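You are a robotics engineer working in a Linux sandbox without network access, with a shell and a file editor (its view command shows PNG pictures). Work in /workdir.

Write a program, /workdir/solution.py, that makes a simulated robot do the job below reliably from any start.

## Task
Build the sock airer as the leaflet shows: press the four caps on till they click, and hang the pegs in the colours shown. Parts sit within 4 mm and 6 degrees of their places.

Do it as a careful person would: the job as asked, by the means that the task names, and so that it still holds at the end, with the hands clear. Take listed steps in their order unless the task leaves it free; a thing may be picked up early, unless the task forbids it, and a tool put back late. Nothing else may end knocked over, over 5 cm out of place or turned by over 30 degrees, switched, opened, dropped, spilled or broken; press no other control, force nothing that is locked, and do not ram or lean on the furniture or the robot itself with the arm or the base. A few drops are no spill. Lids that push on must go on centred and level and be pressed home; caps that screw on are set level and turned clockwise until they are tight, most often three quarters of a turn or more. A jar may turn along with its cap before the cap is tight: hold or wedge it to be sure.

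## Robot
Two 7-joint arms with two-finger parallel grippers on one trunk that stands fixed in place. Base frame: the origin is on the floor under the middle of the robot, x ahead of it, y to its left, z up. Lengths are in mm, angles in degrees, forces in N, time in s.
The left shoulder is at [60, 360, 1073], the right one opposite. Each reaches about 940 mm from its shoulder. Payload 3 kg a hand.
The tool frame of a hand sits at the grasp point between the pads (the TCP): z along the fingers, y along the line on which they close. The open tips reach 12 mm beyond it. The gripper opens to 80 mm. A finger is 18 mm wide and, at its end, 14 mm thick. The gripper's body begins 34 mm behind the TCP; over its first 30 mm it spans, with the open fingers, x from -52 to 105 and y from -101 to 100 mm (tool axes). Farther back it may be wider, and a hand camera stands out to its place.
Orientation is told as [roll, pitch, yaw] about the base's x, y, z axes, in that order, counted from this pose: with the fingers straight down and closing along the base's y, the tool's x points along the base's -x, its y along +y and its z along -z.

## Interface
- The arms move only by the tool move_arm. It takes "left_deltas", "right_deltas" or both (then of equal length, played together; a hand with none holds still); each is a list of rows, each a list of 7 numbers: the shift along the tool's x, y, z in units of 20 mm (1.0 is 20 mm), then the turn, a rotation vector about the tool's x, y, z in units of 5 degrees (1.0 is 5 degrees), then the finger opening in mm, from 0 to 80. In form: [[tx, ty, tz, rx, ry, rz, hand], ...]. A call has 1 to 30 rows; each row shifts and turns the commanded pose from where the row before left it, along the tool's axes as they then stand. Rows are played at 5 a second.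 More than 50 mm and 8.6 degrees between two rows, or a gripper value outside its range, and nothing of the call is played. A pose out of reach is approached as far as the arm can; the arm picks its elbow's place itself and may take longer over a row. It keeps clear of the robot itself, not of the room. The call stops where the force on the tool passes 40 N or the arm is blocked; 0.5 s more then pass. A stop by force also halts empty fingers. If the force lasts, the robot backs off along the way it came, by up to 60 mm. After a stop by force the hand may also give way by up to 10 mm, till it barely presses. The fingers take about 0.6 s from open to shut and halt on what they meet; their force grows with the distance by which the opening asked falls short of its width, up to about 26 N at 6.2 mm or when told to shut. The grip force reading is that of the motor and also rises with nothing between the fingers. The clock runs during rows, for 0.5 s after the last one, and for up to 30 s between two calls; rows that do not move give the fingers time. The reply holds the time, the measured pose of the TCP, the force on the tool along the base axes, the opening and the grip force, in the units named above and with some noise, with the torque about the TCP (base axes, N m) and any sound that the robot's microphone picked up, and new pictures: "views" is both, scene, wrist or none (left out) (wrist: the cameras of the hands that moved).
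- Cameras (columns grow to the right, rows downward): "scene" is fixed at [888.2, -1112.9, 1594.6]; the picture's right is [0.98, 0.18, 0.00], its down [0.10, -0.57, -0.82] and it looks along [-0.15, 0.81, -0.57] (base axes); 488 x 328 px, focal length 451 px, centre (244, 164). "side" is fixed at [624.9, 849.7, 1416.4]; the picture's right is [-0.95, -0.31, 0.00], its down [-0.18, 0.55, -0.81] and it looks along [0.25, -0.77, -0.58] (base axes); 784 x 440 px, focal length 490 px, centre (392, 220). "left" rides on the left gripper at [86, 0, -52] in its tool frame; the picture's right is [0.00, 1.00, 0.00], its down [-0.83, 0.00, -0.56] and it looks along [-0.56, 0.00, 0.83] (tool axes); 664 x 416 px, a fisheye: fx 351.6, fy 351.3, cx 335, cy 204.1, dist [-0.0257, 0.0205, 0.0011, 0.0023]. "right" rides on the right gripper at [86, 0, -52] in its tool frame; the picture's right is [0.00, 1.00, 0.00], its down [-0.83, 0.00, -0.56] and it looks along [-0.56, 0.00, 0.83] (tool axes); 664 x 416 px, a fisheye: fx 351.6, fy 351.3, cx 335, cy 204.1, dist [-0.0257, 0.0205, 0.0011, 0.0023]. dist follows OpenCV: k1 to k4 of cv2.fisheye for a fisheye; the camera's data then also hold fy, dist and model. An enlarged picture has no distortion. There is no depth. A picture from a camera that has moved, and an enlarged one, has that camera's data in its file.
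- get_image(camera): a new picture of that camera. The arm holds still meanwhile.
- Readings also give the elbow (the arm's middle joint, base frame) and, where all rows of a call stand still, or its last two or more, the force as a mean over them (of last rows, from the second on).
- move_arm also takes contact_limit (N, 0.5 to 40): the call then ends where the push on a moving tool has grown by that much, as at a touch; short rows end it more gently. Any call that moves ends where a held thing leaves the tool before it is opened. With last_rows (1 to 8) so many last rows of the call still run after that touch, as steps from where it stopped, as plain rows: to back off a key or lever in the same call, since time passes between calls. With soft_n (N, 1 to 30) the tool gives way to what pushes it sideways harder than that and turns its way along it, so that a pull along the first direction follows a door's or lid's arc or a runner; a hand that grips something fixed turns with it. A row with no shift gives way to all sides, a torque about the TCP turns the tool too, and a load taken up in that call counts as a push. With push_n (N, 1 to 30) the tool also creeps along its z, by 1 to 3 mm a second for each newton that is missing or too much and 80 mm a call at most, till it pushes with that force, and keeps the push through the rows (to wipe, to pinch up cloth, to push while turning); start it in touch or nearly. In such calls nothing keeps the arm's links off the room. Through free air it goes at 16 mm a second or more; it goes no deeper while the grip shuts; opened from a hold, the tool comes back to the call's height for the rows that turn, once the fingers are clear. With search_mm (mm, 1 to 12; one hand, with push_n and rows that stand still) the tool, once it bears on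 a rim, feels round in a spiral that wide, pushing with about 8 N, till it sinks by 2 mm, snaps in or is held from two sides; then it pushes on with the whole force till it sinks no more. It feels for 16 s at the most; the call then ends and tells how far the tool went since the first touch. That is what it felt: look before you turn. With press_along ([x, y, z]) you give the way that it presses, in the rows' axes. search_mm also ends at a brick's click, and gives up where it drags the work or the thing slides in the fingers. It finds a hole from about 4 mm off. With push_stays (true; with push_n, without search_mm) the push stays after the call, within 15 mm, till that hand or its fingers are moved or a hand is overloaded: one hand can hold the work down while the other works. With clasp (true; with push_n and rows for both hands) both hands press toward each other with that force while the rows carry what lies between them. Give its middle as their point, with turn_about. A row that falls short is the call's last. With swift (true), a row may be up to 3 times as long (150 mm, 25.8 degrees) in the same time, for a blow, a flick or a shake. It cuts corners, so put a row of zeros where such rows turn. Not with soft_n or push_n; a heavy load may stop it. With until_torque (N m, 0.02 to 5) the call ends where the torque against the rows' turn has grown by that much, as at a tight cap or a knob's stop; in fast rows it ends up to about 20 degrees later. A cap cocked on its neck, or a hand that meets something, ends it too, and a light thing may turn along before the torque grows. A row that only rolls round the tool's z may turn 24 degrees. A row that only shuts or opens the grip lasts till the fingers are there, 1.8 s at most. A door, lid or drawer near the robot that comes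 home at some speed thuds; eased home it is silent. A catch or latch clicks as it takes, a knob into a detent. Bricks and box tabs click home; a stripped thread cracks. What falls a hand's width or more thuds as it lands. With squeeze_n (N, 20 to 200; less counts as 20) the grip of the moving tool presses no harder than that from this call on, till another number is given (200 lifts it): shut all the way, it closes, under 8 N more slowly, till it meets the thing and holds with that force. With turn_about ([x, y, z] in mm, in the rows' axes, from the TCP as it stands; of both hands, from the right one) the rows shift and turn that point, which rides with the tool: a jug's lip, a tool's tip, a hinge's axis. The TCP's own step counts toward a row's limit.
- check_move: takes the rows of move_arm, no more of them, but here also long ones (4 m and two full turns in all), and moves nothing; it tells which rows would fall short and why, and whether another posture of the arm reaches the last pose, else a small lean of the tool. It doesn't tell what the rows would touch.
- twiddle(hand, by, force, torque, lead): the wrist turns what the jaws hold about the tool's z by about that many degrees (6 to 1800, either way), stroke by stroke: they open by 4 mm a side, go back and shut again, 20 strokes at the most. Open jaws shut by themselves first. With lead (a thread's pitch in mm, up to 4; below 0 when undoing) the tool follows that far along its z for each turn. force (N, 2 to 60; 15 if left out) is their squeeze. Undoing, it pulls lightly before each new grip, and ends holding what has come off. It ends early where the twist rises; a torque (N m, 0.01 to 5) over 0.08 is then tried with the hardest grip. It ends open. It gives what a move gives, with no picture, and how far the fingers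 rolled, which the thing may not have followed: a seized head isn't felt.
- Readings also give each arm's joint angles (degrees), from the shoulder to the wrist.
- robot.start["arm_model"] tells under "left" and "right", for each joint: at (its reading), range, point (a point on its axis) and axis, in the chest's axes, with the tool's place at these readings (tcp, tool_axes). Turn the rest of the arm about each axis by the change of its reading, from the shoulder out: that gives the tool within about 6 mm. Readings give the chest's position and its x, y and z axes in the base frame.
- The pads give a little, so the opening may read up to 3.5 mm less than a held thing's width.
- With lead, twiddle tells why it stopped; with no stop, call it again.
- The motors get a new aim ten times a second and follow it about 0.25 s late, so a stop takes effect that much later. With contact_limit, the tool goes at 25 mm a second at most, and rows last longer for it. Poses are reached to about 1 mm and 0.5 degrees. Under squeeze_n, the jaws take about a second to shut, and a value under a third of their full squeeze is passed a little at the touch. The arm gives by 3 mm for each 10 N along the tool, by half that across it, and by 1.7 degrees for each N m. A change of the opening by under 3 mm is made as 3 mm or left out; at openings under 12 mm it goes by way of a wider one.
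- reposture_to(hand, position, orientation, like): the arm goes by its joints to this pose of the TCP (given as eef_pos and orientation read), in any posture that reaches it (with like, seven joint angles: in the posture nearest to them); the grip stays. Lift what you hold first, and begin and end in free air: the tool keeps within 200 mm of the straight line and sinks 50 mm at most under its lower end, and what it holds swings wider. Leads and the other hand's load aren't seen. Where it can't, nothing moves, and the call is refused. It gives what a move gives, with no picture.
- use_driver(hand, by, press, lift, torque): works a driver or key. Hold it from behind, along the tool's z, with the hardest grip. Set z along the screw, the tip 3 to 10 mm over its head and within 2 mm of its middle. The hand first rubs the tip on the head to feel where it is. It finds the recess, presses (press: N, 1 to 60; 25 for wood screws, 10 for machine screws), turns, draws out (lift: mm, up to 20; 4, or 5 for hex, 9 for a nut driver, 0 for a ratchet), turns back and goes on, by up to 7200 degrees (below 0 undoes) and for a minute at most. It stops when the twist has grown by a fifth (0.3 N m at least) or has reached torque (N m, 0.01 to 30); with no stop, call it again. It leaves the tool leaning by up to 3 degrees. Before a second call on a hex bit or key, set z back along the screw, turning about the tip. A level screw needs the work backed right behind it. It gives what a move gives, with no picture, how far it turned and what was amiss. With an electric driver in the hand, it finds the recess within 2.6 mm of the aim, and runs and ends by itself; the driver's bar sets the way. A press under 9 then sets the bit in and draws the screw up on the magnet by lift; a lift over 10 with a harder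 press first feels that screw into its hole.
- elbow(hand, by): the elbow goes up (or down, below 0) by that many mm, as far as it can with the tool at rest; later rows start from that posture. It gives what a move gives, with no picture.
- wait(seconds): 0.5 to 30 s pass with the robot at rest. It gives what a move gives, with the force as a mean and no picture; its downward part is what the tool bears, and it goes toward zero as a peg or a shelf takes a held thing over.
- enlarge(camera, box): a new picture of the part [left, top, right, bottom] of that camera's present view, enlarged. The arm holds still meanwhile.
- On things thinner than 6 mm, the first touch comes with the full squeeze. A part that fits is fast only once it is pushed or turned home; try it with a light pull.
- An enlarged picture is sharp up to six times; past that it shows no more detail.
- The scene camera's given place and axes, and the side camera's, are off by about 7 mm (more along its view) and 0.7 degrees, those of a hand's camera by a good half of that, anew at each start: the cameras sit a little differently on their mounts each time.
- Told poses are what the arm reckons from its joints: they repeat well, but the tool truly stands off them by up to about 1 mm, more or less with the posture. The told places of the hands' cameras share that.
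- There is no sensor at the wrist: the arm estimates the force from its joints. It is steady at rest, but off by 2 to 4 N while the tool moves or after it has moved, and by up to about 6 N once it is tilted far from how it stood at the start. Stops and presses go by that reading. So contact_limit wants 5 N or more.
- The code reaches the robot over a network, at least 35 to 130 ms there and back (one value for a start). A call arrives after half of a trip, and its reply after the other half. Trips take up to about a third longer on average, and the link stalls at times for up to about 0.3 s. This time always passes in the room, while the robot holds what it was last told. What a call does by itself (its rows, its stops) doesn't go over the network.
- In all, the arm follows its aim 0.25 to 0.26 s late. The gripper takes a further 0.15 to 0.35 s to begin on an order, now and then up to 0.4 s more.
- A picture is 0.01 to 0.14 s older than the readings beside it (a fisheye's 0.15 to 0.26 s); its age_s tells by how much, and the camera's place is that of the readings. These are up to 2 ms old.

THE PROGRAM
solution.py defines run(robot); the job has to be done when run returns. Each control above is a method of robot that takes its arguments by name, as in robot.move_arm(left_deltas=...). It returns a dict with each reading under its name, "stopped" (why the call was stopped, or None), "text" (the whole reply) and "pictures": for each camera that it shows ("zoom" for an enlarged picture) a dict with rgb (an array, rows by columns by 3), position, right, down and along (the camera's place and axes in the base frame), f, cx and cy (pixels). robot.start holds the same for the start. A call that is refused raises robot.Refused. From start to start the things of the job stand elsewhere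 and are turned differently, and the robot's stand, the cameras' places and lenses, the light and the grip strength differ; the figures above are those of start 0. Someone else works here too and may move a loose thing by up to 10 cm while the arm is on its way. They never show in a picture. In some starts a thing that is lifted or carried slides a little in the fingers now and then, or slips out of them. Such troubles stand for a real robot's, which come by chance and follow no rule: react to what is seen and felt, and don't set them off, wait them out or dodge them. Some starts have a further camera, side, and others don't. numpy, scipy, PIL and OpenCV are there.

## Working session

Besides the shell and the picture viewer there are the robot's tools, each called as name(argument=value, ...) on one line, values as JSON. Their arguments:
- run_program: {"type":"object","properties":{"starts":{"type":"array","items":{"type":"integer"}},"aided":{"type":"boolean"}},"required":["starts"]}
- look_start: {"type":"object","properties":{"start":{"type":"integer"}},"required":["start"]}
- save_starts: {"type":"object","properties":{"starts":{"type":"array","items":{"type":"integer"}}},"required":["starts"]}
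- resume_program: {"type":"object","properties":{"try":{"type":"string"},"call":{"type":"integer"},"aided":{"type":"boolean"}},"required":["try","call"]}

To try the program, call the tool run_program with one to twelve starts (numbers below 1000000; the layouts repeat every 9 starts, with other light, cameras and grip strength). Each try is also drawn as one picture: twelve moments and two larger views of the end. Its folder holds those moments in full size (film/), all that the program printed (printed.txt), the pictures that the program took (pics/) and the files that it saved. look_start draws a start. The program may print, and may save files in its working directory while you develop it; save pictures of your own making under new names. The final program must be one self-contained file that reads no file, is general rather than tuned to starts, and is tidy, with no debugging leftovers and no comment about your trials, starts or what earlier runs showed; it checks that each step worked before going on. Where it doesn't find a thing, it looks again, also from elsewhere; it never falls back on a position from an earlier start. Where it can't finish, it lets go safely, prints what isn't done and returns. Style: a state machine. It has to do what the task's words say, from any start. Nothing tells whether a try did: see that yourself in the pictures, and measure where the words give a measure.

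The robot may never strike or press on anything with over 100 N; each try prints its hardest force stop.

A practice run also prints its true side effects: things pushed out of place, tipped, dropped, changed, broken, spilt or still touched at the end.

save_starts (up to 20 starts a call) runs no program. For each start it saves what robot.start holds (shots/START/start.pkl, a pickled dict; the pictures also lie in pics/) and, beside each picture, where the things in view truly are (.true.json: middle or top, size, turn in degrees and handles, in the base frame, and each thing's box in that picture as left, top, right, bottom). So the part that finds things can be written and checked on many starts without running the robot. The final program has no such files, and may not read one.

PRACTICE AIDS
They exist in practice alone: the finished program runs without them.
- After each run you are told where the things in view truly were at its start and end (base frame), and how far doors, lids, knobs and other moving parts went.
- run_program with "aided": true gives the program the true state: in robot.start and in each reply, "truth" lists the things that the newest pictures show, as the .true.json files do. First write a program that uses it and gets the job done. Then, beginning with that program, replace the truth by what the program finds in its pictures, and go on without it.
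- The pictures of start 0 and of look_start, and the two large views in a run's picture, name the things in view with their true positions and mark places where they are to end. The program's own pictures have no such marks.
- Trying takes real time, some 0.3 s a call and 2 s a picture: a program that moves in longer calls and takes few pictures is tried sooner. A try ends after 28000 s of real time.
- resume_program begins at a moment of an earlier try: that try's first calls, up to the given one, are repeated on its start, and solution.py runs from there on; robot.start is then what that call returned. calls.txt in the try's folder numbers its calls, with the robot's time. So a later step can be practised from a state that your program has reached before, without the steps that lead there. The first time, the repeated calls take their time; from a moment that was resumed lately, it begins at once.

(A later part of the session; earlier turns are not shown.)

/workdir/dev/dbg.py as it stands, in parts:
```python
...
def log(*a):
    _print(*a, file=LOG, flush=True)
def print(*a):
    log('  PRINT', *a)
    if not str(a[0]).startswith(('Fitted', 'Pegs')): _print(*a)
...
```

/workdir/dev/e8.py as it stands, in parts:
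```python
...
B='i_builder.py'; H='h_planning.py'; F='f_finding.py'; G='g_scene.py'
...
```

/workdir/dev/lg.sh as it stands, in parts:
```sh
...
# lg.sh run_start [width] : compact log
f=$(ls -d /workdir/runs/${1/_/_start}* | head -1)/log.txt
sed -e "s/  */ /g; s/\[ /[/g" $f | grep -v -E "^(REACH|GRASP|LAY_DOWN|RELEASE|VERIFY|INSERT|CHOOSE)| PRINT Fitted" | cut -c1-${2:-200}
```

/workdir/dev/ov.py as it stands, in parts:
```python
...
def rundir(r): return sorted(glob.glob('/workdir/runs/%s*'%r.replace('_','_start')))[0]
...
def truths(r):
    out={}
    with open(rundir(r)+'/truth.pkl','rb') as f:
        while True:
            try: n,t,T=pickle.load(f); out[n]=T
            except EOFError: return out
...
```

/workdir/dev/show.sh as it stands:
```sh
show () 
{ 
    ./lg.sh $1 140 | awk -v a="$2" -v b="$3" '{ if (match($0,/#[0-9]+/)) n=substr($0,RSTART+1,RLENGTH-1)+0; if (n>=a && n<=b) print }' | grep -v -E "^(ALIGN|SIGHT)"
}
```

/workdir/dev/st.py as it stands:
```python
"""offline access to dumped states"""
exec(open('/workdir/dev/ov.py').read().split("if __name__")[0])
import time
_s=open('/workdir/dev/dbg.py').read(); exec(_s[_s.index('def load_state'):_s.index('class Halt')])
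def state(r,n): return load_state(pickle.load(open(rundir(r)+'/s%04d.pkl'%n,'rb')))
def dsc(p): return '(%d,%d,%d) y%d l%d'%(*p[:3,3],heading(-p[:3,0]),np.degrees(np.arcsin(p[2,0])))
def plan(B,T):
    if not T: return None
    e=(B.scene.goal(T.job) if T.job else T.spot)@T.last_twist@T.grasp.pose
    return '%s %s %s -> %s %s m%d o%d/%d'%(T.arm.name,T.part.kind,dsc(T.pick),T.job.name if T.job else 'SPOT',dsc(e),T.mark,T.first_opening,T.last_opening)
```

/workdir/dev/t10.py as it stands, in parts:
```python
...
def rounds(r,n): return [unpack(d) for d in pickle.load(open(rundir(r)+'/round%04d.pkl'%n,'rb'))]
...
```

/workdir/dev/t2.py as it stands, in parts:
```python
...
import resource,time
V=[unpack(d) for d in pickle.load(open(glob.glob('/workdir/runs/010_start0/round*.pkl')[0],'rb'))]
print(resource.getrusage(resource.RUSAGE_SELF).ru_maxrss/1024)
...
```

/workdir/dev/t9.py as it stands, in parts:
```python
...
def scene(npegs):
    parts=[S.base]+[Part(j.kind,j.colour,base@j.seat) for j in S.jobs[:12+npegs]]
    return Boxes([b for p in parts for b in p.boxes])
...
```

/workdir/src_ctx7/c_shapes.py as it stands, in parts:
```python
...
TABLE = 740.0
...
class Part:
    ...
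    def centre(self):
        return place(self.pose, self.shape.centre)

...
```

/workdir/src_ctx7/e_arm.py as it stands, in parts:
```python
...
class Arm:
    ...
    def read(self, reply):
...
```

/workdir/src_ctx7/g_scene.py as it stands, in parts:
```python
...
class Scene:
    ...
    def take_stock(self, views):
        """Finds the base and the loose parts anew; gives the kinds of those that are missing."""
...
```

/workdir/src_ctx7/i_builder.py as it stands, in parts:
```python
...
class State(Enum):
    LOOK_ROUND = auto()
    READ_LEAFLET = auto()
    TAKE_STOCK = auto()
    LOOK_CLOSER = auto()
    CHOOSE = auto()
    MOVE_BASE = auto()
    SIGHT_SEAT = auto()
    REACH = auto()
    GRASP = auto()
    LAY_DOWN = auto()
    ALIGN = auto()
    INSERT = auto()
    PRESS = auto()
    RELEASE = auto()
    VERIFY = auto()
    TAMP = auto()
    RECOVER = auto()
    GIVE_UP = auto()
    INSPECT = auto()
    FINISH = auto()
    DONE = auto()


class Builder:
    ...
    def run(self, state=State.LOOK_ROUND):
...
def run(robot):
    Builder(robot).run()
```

```bash
cd /workdir/dev; source show.sh; echo 102; show 025_102 664 674; echo 106;  show 025_106 104 108;  show 025_106 147 150; show 025_106 196 199; show 025_106 433 436; show 025_106 466 469; show 025_106 505 508; show 025_106 596 630; cat t10.py ov.py multi.py t12.py
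```

```text
102
 #665 t=1148 r 12 [613.9, -75.3, 959.1] F [0.1, 1.0, 2.2] w 18.5 
 fit #668 peg 0.85/41 e0.8 moved [0.4 -0.4 1. ] [0.6 -0.2 -0. ] err [0.8 0.4 2. ]
INSPECT #668 t=1150
 fit #670 bar 0.76/255 e0.7 moved [-1.5 -0.9 1.3] [-0.1 0.5 -0.1] err [-0.3 -0.5 1.3]
 fit #670 bar 0.78/241 e0.8 moved [-3.3 0.1 -6.9] [0.1 12.2 -0. ] err [-4. -0.2 -6.9]
 fit #672 bar 0.74/255 e0.8 moved [-1.7 -0.9 -4.8] [0. 9.3 -0. ] err [-2.5 -1.2 -4.8]
 TROUBLE the near bar is not in its place
 PRINT Setback in INSPECT: the near bar is not in its place
RECOVER #672 t=1156
LOOK_ROUND #672 t=1156
106
 fit #104 leg 0.87/146 e0.9 moved [1.1 0.6 0. ] [0. -0.3 -0.1] err [-0.8 -0.2 -0. ]
 PLAN left leg (831,264) y-6 l-10 -> SPOT (724,473) y-60 l-10 m60 o28/28 cpu 1s
 fit #106 leg 0.94/198 e0.1 moved [1.3 0.3 0. ] [0. 0. -0.] err [-2. -0.2 0. ]
 TROUBLE the leg is not where it was
 PRINT Setback in REACH: the leg is not where it was
RECOVER #106 t=197
LOOK_ROUND #106 t=197
 fit #147 leg 0.54/124 e0.6 moved [-0.5 0.2 -0. ] [0.1 -0.1 -0. ] err [-1. -0.2 -0. ]
 PLAN left leg (831,265) y-6 l-9 -> SPOT (716,430) y-29 l-10 m60 o28/28 cpu 1s
 fit #149 leg 0.96/188 e0.2 moved [0.5 0.5 0. ] [0. 0. 0.1] err [-3.6 0. 0. ]
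 TROUBLE the leg is not where it was
 PRINT Setback in REACH: the leg is not where it was
RECOVER #149 t=276
LOOK_ROUND #149 t=276
 fit #196 leg 0.91/149 e0.9 moved [0.5 -0. 0. ] [0.9 -0. -0.1] err [-0.5 -0.1 0. ]
 PLAN left leg (822,310) y2 l0 -> SPOT (805,294) y89 l0 m59 o28/28 cpu 1s
 fit #198 leg 0.95/210 e0.2 moved [1.3 -0. 0. ] [-0. 0. 0.] err [-1.6 -0.6 0. ]
 TROUBLE the leg is not where it was
 PRINT Setback in REACH: the leg is not where it was
RECOVER #198 t=362
LOOK_ROUND #198 t=362
 fit #433 cap 1.00/37 e1.0 moved [-0.9 0. 0.1] [0.1 0.1 -0. ] 
 PLAN right peg (767,-412) y135 l20 -> purple peg 1 of the far bar (761,71) y-149 l20 m61 o32/32 cpu 1s
 fit #435 peg_above 0.15/54 e0.0 moved [5.1 4.2 0. ] [0. -0. -0.] err [0.3 -14. -1. ]
 TROUBLE the peg is not where it was
 PRINT Setback in REACH: the peg is not where it was
RECOVER #435 t=716
LOOK_ROUND #435 t=716
 fit #466 peg 0.96/48 e1.0 moved [0. -1.2 -1.4] [0. -0.8 0. ] err [-0.1 -0.6 -0.4]
 PLAN right peg (812,-255) y-149 l19 -> purple peg 2 of the far bar (761,20) y-149 l20 m60 o32/32 cpu 1s
 fit #468 peg_above 0.55/53 e0.5 moved [1.7 0.2 -0. ] [-0. 0. 0.] err [0.3 2. -1. ]
 TROUBLE the peg is not where it was
 PRINT Setback in REACH: the peg is not where it was
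RECOVER #468 t=775
LOOK_ROUND #468 t=775
 fit #505 peg 0.80/44 e0.9 moved [-0.3 -1.1 0.2] [0.1 -0.7 -0. ] err [-0.2 -0.5 1.2]
 PLAN right peg (817,-345) y135 l10 -> blue peg 3 of the far bar (762,-29) y165 l9 m62 o32/32 cpu 1s
 fit #507 peg_above 0.67/61 e0.8 moved [1.2 0.3 -0. ] [-0. 0. -0.] err [0.4 1.8 -1. ]
 TROUBLE the peg is not where it was
 PRINT Setback in REACH: the peg is not where it was
RECOVER #507 t=846
LOOK_ROUND #507 t=846
 fit #597 peg 0.98/63 e1.0 moved [-0. -0.1 -2. ] [-0.7 -0.6 -0. ] err [-0.5 -0.1 -1. ]
 PLAN right peg (765,-261) y120 l0 -> yellow peg 3 of the near bar (615,-29) y165 l0 m62 o32/32 cpu 1s
 fit #599 peg_above 0.90/70 e0.9 moved [0.3 -0.1 0. ] [-0. 0. -0.] err [-0.1 0.5 0. ]
 #601 t=995 r 8.0 [765.9, -261.5, 826.1] F [0.1, -0.3, -0.2] w 31.6 
 #604 t=999 r [728.6, -172.2, 1062.4] F [1.8, -2.3, -0.2] w 0.0 STOPPED stopped in row 7 (right hand): the held thing left the tool; the com
 TROUBLE the peg has slipped from the right hand
 PRINT Setback in ALIGN: the peg has slipped from the right hand
RECOVER #604 t=999
LOOK_ROUND #606 t=1001
TAKE_STOCK #615 t=1018
 STOCK {'peg': 2} base [686.2 -6.6] 0 cpu 6
 FALLEN peg yellow [717.6 -142.8 763.4] axis [-24. 94. -23.] askew
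LOOK_CLOSER #615 t=1018
TAKE_STOCK #622 t=1040
 STOCK {'peg': 2} base [689. -4.2] 0 cpu 5
 FALLEN peg yellow [722. -142.5 748.2] axis [-33. 94. 6.] 
 PLAN right peg (815,-390) y-90 l0 -> yellow peg 3 of the near bar (618,-26) y-14 l0 m62 o32/32 cpu 1s
 !! #624 yellow dolly peg is at [719.0, -143.0, 762.0] model [722. -142.5 748.2] 
 fit #624 peg_above 0.54/71 e0.7 moved [0.1 0.5 -0. ] [-0. -0. 0.] err [-2.5 2.4 -1. ]
 #629 t=1055 r 8.0 [815.3, -389.3, 826.2] F [2.5, -1.8, 0.6] w 31.6 
"""t10.py run:n ... : take_stock offline on a dumped round"""
exec(open('/workdir/dev/st.py').read())
def rounds(r,n): return [unpack(d) for d in pickle.load(open(rundir(r)+'/round%04d.pkl'%n,'rb'))]
def near_truth(r,n):
    T=truths(r); out={}
    for k in sorted(T):
        if n-45<=k<=n:
            for t in T[k]: out[t['name'],tuple(np.round(np.array(t['centre'])/10))]=t
    return list(out.values())
if __name__=='__main__':
  ims=[]
  for a in sys.argv[1:]:
    r,n=a.split(':'); n=int(n); V=rounds(r,n)
    k=max(int(f[-8:-4]) for f in glob.glob(rundir(r)+'/s0*.pkl') if int(f[-8:-4])<=n); B=state(r,k); S=B.scene
    t=time.time(); print(a,len(V),S.take_stock(V),S.clue,'%.0fs'%(time.time()-t))
    for p in S.loose:
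        if p.askew: print('  ',p.kind,p.centre,p.pose[:3,p.shape.axis])
    for v in V:
        im=None
        for p in S.loose+[S.base]: im=draw(v,visible_shape(p),p.pose,im)
        ims.append(im[::-1,::-1])
  sheet(ims,2,664)
"""ov.py run cols width n... : overlays of the fits in these pictures"""
exec(open('/workdir/dev/vt.py').read())
import glob
def unpack(d):
    v=object.__new__(View); v.__dict__.update(d); v.rgb=cv2.imdecode(d['rgb'],1).astype(np.float32); return v
def rundir(r): return sorted(glob.glob('/workdir/runs/%s*'%r.replace('_','_start')))[0]
def fits(r):
    out=[]
    with open(rundir(r)+'/fits.pkl','rb') as f:
        while True:
            try: out.append(pickle.load(f))
            except EOFError: return out
def view(r,n): return unpack(pickle.load(open(rundir(r)+'/v%04d.pkl'%n,'rb')))
def truths(r):
    out={}
    with open(rundir(r)+'/truth.pkl','rb') as f:
        while True:
            try: n,t,T=pickle.load(f); out[n]=T
            except EOFError: return out
def shape_of(f): return SHAPES.get(f['kind'],PEG_ABOVE_BLOCK)
def again(r,f,v=None): return fit_shape([(v or view(r,f['n']),shape_of(f))],f['colour'],f['pose'],f['slack'],f['reach'],f['frame'],f['pivot'],f['blockers'])
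def overlay(r,n,k=2):
    v=view(r,n); im=None; best={}
    for f in fits(r):
        if f['n']==n and f['fit'][1]>=best.get(f['kind'],{'fit':(0,-1)})['fit'][1]: best[f['kind']]=f
    for f in best.values(): im=draw(v,shape_of(f),f['fit'][0],im,f['blockers'],k=k)
    im=im[::-1,::-1].copy(); cv2.putText(im,'%d %s '%(n,f['state'])+' '.join('%s %.2f'%(a,f['fit'][1]) for a,f in best.items()),(10,40),0,1.3,(0,255,0),2)
    return im
if __name__=='__main__':
    sheet([overlay(sys.argv[1],int(n)) for n in sys.argv[4:]],int(sys.argv[2]),int(sys.argv[3]))
"""multi.py cols width run:n[:x0,y0,x1,y1] ..."""
exec(open('/workdir/dev/ov.py').read().split("if __name__")[0])
ims=[]; W=int(sys.argv[2])
for a in sys.argv[3:]:
    p=a.split(':'); x0,y0,x1,y1=map(int,p[2].split(',')) if len(p)>2 else (0,0,664,416)
    k=max(2,int(np.ceil(W/(x1-x0)))); ims.append(overlay(p[0],int(p[1]),k)[y0*k:y1*k,x0*k:x1*k])
sheet(ims,int(sys.argv[1]),W)
"""t12.py run:n:k,k ... : raw views"""
exec(open('/workdir/dev/t10.py').read().split("if __name__")[0])
ims=[]
for a in sys.argv[1:]:
    r,n,ks=a.split(':'); V=rounds(r,int(n))
    for k in ks.split(','): ims.append(V[int(k)].rgb[::-1,::-1,::-1].astype(np.uint8))
sheet(ims,2,664)
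```

```bash
cd /workdir/dev; python3 multi.py 2 664 025_102:670 025_102:672 025_106:435 025_106:468 025_106:106 025_106:624
```

```text
(no output)
```

View /workdir/view/a.png

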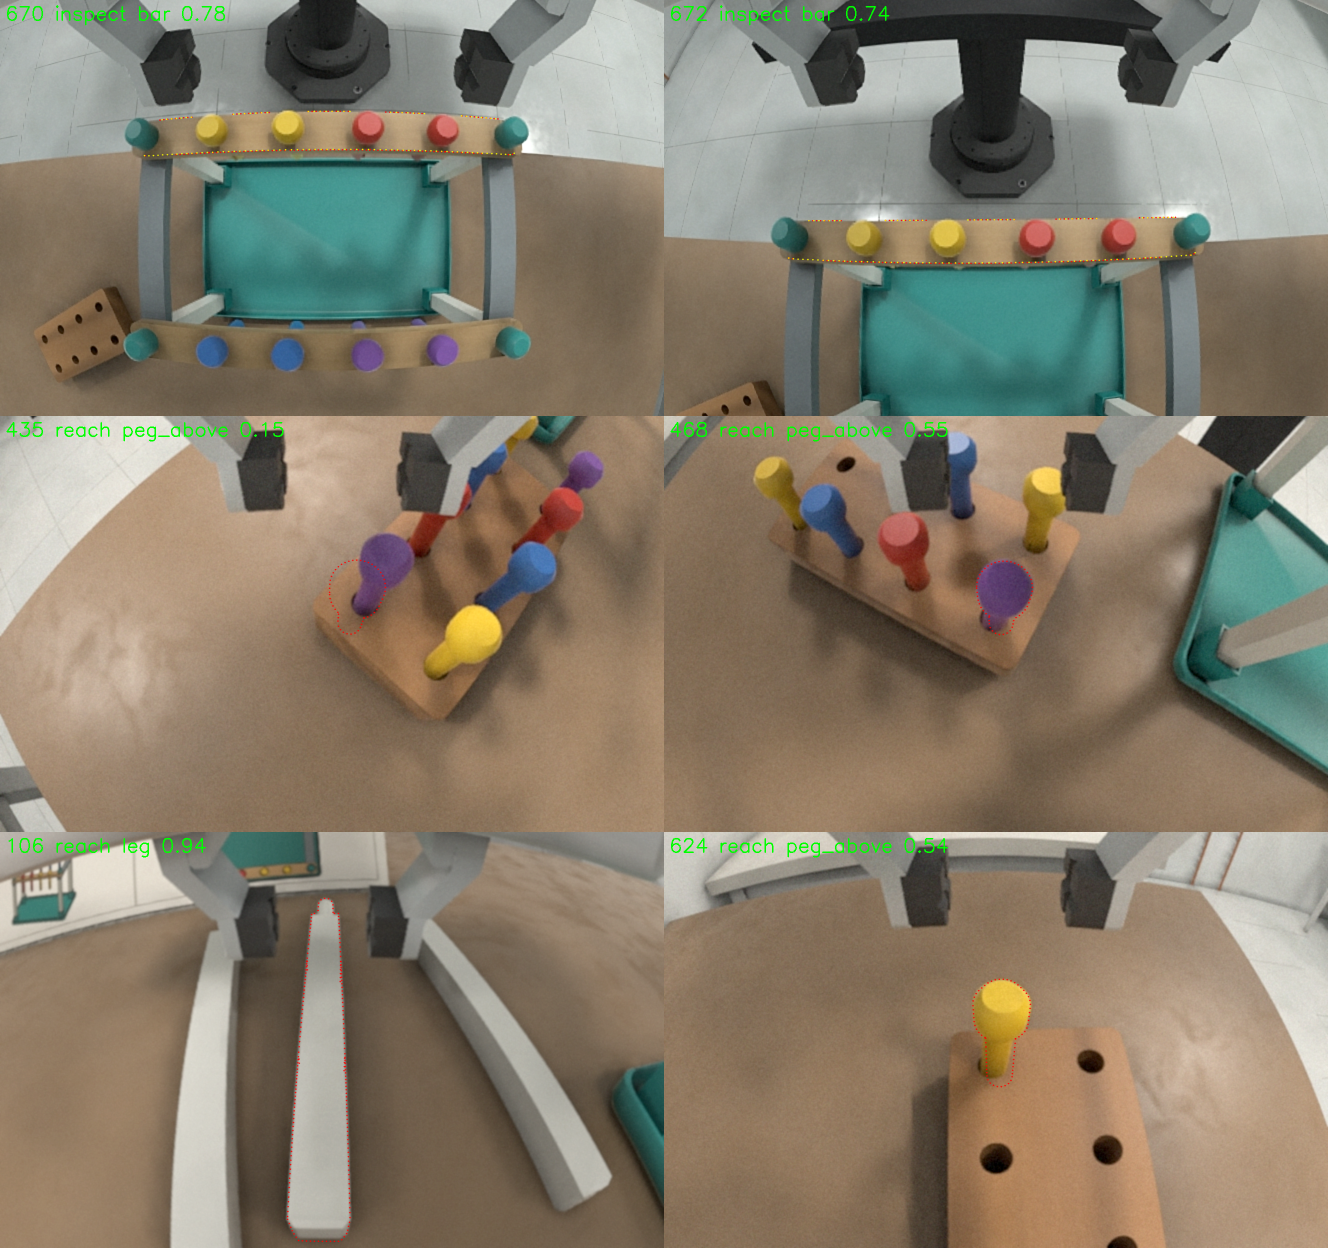

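```bash
cd /workdir/dev; python3 t12.py 025_107:66:0,1,4,5 025_101:61:0,4 025_102:189:0,1
```

```text
(no output)
```

View /workdir/view/a.png

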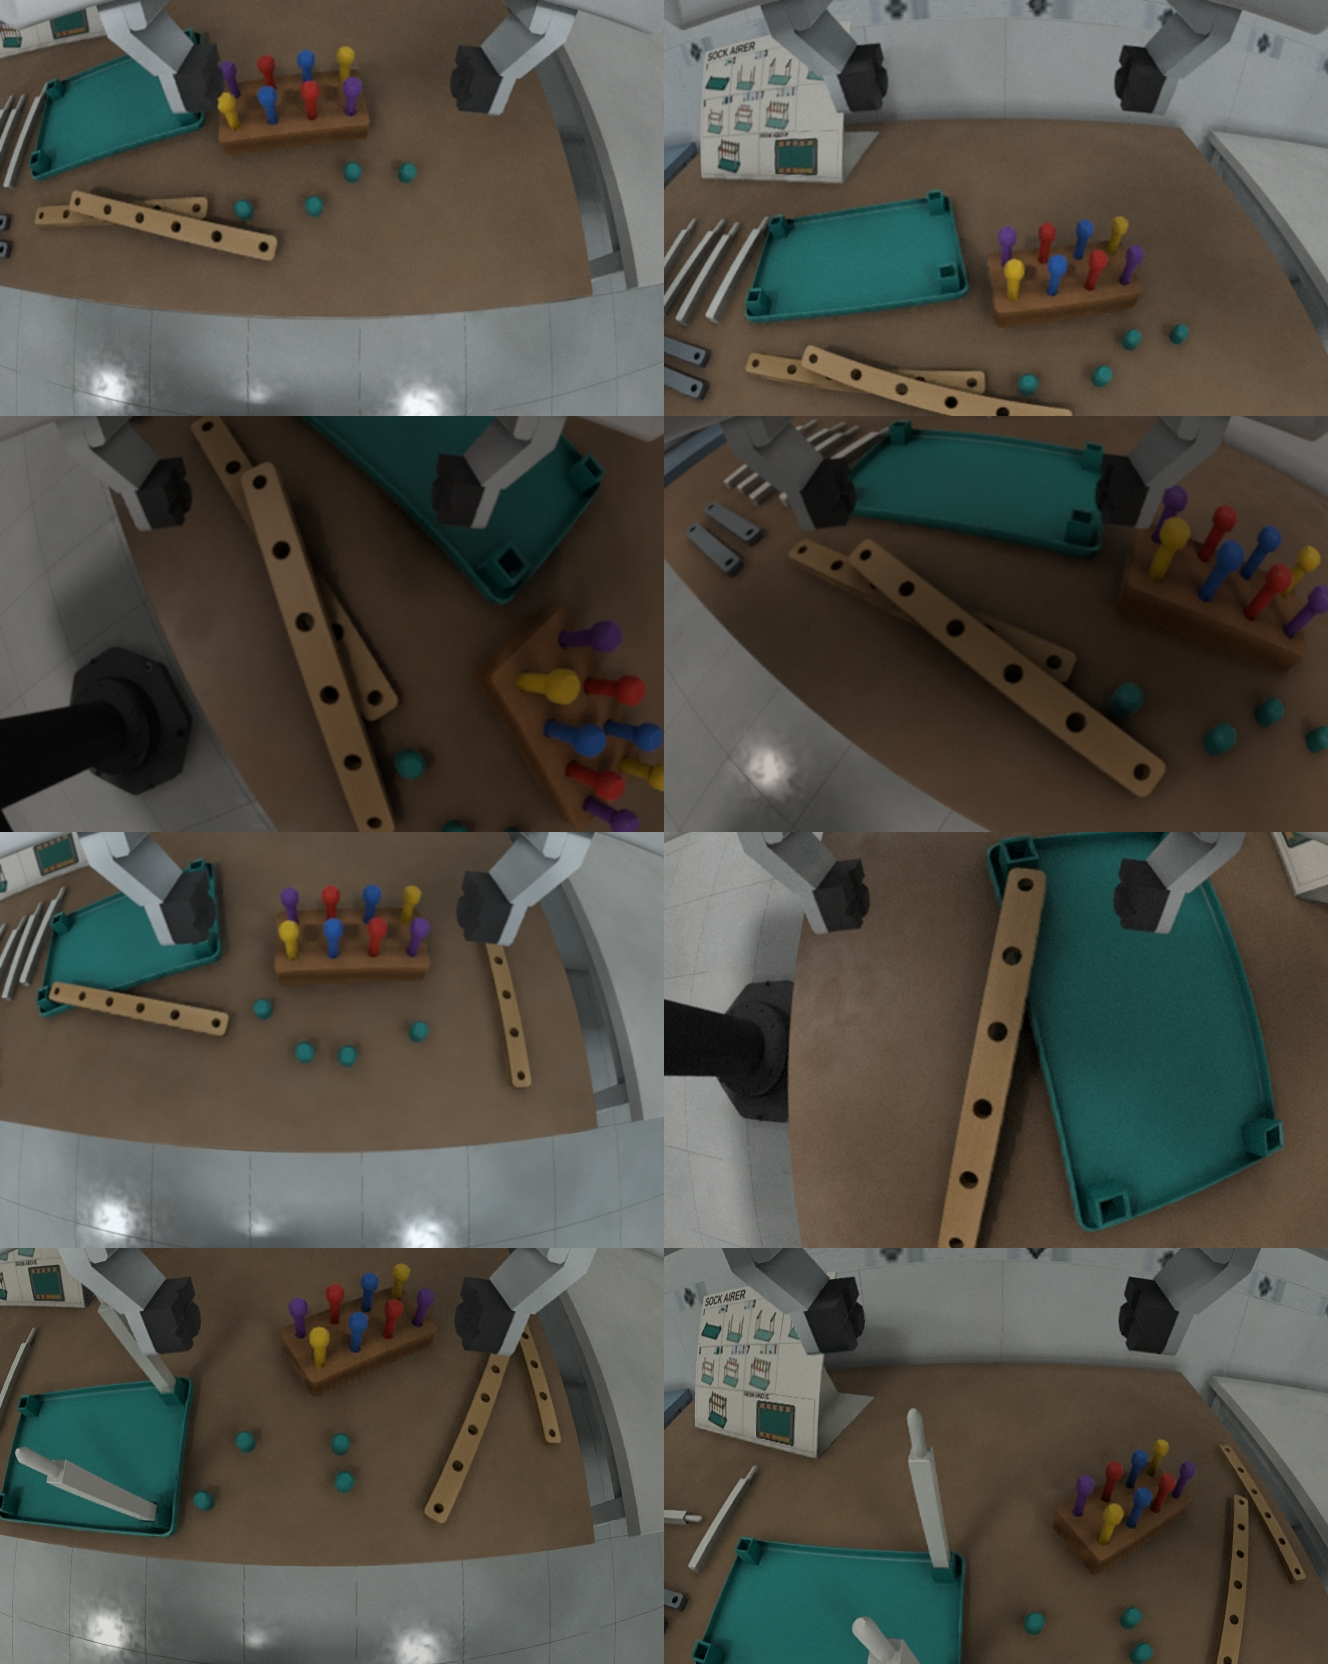

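```bash
cd /workdir/dev; cat > sb.py <<'EOF'
"""stock benchmark: sb.py [-v] run[:n] ..."""
exec(open('/workdir/dev/t10.py').read().split("if __name__")[0])
import os
def cases(a):
    if ':' in a: r,n=a.split(':'); return [(r,int(n))]
    return [(a,int(f[-8:-4])) for f in sorted(glob.glob(rundir(a)+'/round*.pkl'))]
def truth_at(r,n):
    T=truths(r); out=[]; first=max([k for k in [int(l.split('#')[1].split()[0]) for l in open(rundir(r)+'/log.txt') if l.startswith(('RECOVER','LAY_DOWN'))] if k<=n]+[0])
    for k in sorted(T):
        if first<k<=n: out+=[t for t in T[k] if not any(t['name']==u['name'] and np.linalg.norm(np.subtract(t['centre'],u['centre']))<4 for u in out)]
    return out
def fix(B):
    B.scene.__dict__.setdefault('clue',None); B.detours=0
    for a in B.arms: a.__dict__.setdefault('span',0)
    return B
def err(p,T):
    return min((np.linalg.norm(p.centre-t['centre']) for t in T if p.kind in t['name'].split()[-1] and (p.kind!='peg' or p.colour in t['name'])),default=-1)
def scene_at(r,n):
    k=max(int(f[-8:-4]) for f in glob.glob(rundir(r)+'/s0*.pkl') if int(f[-8:-4])<=n); B=fix(state(r,k))
    B.scene.loose=[p for p in B.scene.loose if p.centre[2]<TABLE+47 or p.askew]
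    return B
if __name__=='__main__':
    _acc=Scene.accept; MARK={}
    def accept(s,found,least):
        for p,m in found: MARK[id(p)]=(m,p)
        return _acc(s,found,least)
    Scene.accept=accept
    for a in sys.argv[1:]:
        for r,n in cases(a):
            V=rounds(r,n); B=scene_at(r,n); S=B.scene; T=truth_at(r,n); t=time.process_time(); MARK.clear()
            try: miss=S.take_stock(V)
            except Trouble as e: print(r,n,e); continue
            low={}
            for p in S.loose: low[p.kind]=min(low.get(p.kind,9),MARK.get(id(p),(0,))[0])
            print(r,n,'v%d'%len(V),'%.0fs'%(time.process_time()-t),' '.join('%s%.2f'%(k[0],m) for k,m in sorted(low.items())),'MISS %s'%miss if miss else '','clue' if S.clue is not None else '',
                  *['[%s%s e%.0f m%.2f]'%(p.kind,'*'*p.askew,err(p,T),MARK.get(id(p),(0,))[0]) for p in S.loose if p.askew or err(p,T)>5 or p.kind in('cap','peg') and not p.upright],flush=True)
EOF
(timeout 570 python3 sb.py 025_100 025_101:55 025_101:61 025_102:20 025_102:100 025_102:189 025_102:196 025_102:240 025_102:272 025_103 025_104 025_105 025_106 > /tmp/sb1.txt 2>&1 &  timeout 570 python3 sb.py 025_107:20 025_107:38 025_107:60 025_107:66 025_107:76 025_107:82 025_108 018_1 018_2 018_3 018_4 018_6 018_18 018_23 > /tmp/sb2.txt 2>&1; wait); cat /tmp/sb1.txt /tmp/sb2.txt
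```

```text
025_100 20 v4 7s b0.78 c0.76 l0.83 p0.67 r0.90   [peg e68 m0.89]
025_100 32 v4 6s b0.78 c0.76 l0.83 p0.68 r0.91   [peg e67 m0.88]
025_101 55 v4 12s b0.74 c0.76 l0.85 p0.79 r0.91  clue [peg e65 m0.90] [bar* e2 m0.82]
025_101 61 v7 8s b0.58 c0.76 l0.85 p0.79 r0.91   [peg e65 m0.90] [bar e12 m0.58]
Traceback (most recent call last):
  File "/workdir/dev/sb.py", line 30, in <module>
    V=rounds(r,n); B=scene_at(r,n); S=B.scene; T=truth_at(r,n); t=time.process_time(); MARK.clear()
  File "<string>", line 3, in rounds
FileNotFoundError: [Errno 2] No such file or directory: '/workdir/runs/025_start102/round0020.pkl'
025_107 20 v4 7s b0.74 c0.80 l0.84 p0.77 r0.92   [peg e67 m0.91]
025_107 38 v4 6s b0.73 c0.79 l0.83 p0.76 r0.91   [peg e66 m0.91]
025_107 60 v4 12s b0.51 c0.77 l0.83 p0.78 r0.91  clue [peg e66 m0.91] [leg e6 m0.83] [bar* e1 m0.65]
025_107 66 v7 19s b0.65 c0.87 l0.83 p0.72 r0.91 MISS [('bar', 'wood')] clue [leg e6 m0.83] [peg e66 m0.75] [bar* e1 m0.65]
025_107 76 v11 16s b0.65 c0.77 l0.84 p0.74 r0.91 MISS [('bar', 'wood')] clue [peg e66 m0.80] [bar* e1 m0.65]
025_107 82 v14 20s c0.77 l0.79 p0.74 r0.91 MISS [('bar', 'wood'), ('bar', 'wood')] clue [peg e66 m0.80]
025_108 20 v4 5s b0.77 c0.80 l0.84 p0.79 r0.91   [peg e66 m0.90]
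025_108 32 v4 5s b0.78 c0.80 l0.85 p0.80 r0.90   [peg e66 m0.93]
025_108 177 v4 5s b0.68 c0.80 l0.86 p0.81 r0.92   [peg e66 m0.92]
025_108 291 v4 4s b0.71 c0.77 p0.82   [peg e66 m0.93]
018_1 20 v4 5s b0.77 c0.82 l0.84 p0.71 r0.90   [peg e66 m0.92]
018_1 122 v4 8s b0.65 c0.76 l0.86 p0.70 r0.91 MISS [('bar', 'wood')] clue [peg e66 m0.90]
018_1 132 v8 7s b0.61 c0.81 l0.84 p0.64 r0.91   [peg e66 m0.90]
018_2 20 v4 5s b0.77 c0.78 l0.85 p0.77 r0.91   [peg e66 m0.92]
018_2 327 v4 4s b0.72 c0.74 p0.80   [peg e66 m0.93]
018_2 543 v4 4s p0.81   [peg e2 m0.92]
018_2 571 v4 4s p0.80   [peg e-1 m0.80]
018_2 581 v4 4s p0.85   [peg e-1 m0.88]
018_2 591 v4 4s p0.78   [peg e-1 m0.78]
018_2 601 v4 4s p0.86   [peg e-1 m0.87]
018_2 611 v4 4s p0.90   [peg e2 m0.90]
018_3 20 v4 5s b0.78 c0.82 l0.86 p0.76 r0.91   [peg e67 m0.94]
018_3 140 v4 7s b0.62 c0.73 l0.87 p0.77 r0.91   [peg e67 m0.94]
018_4 20 v4 6s b0.81 c0.81 l0.79 p0.74 r0.89   [peg e68 m0.86]
018_6 20 v4 5s b0.78 c0.77 l0.83 p0.74 r0.91   [peg e66 m0.91]
018_6 81 v4 5s b0.68 c0.77 l0.86 p0.77 r0.91   [peg e66 m0.90]
018_18 20 v4 6s b0.79 c0.80 l0.84 p0.80 r0.92   [peg e66 m0.91]
018_23 20 v4 6s b0.82 c0.74 l0.85 p0.70 r0.91   [peg e65 m0.93]
018_23 125 v4 6s b0.80 c0.73 l0.86 p0.70 r0.91   [peg e66 m0.93]
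018_23 209 v4 6s b0.79 c0.76 l0.95 p0.71 r0.91  
018_23 219 v4 6s b0.79 c0.76 l0.95 p0.67 r0.91  
018_23 229 v4 5s b0.79 c0.73 l0.93 p0.70 r0.91  
018_23 239 v4 5s b0.79 c0.73 l0.95 p0.71 r0.91  
018_23 249 v4 5s b0.79 c0.74 l0.95 p0.70 r0.91  
018_23 259 v4 5s b0.79 c0.76 l0.95 p0.71 r0.91   [peg e66 m0.93]
```

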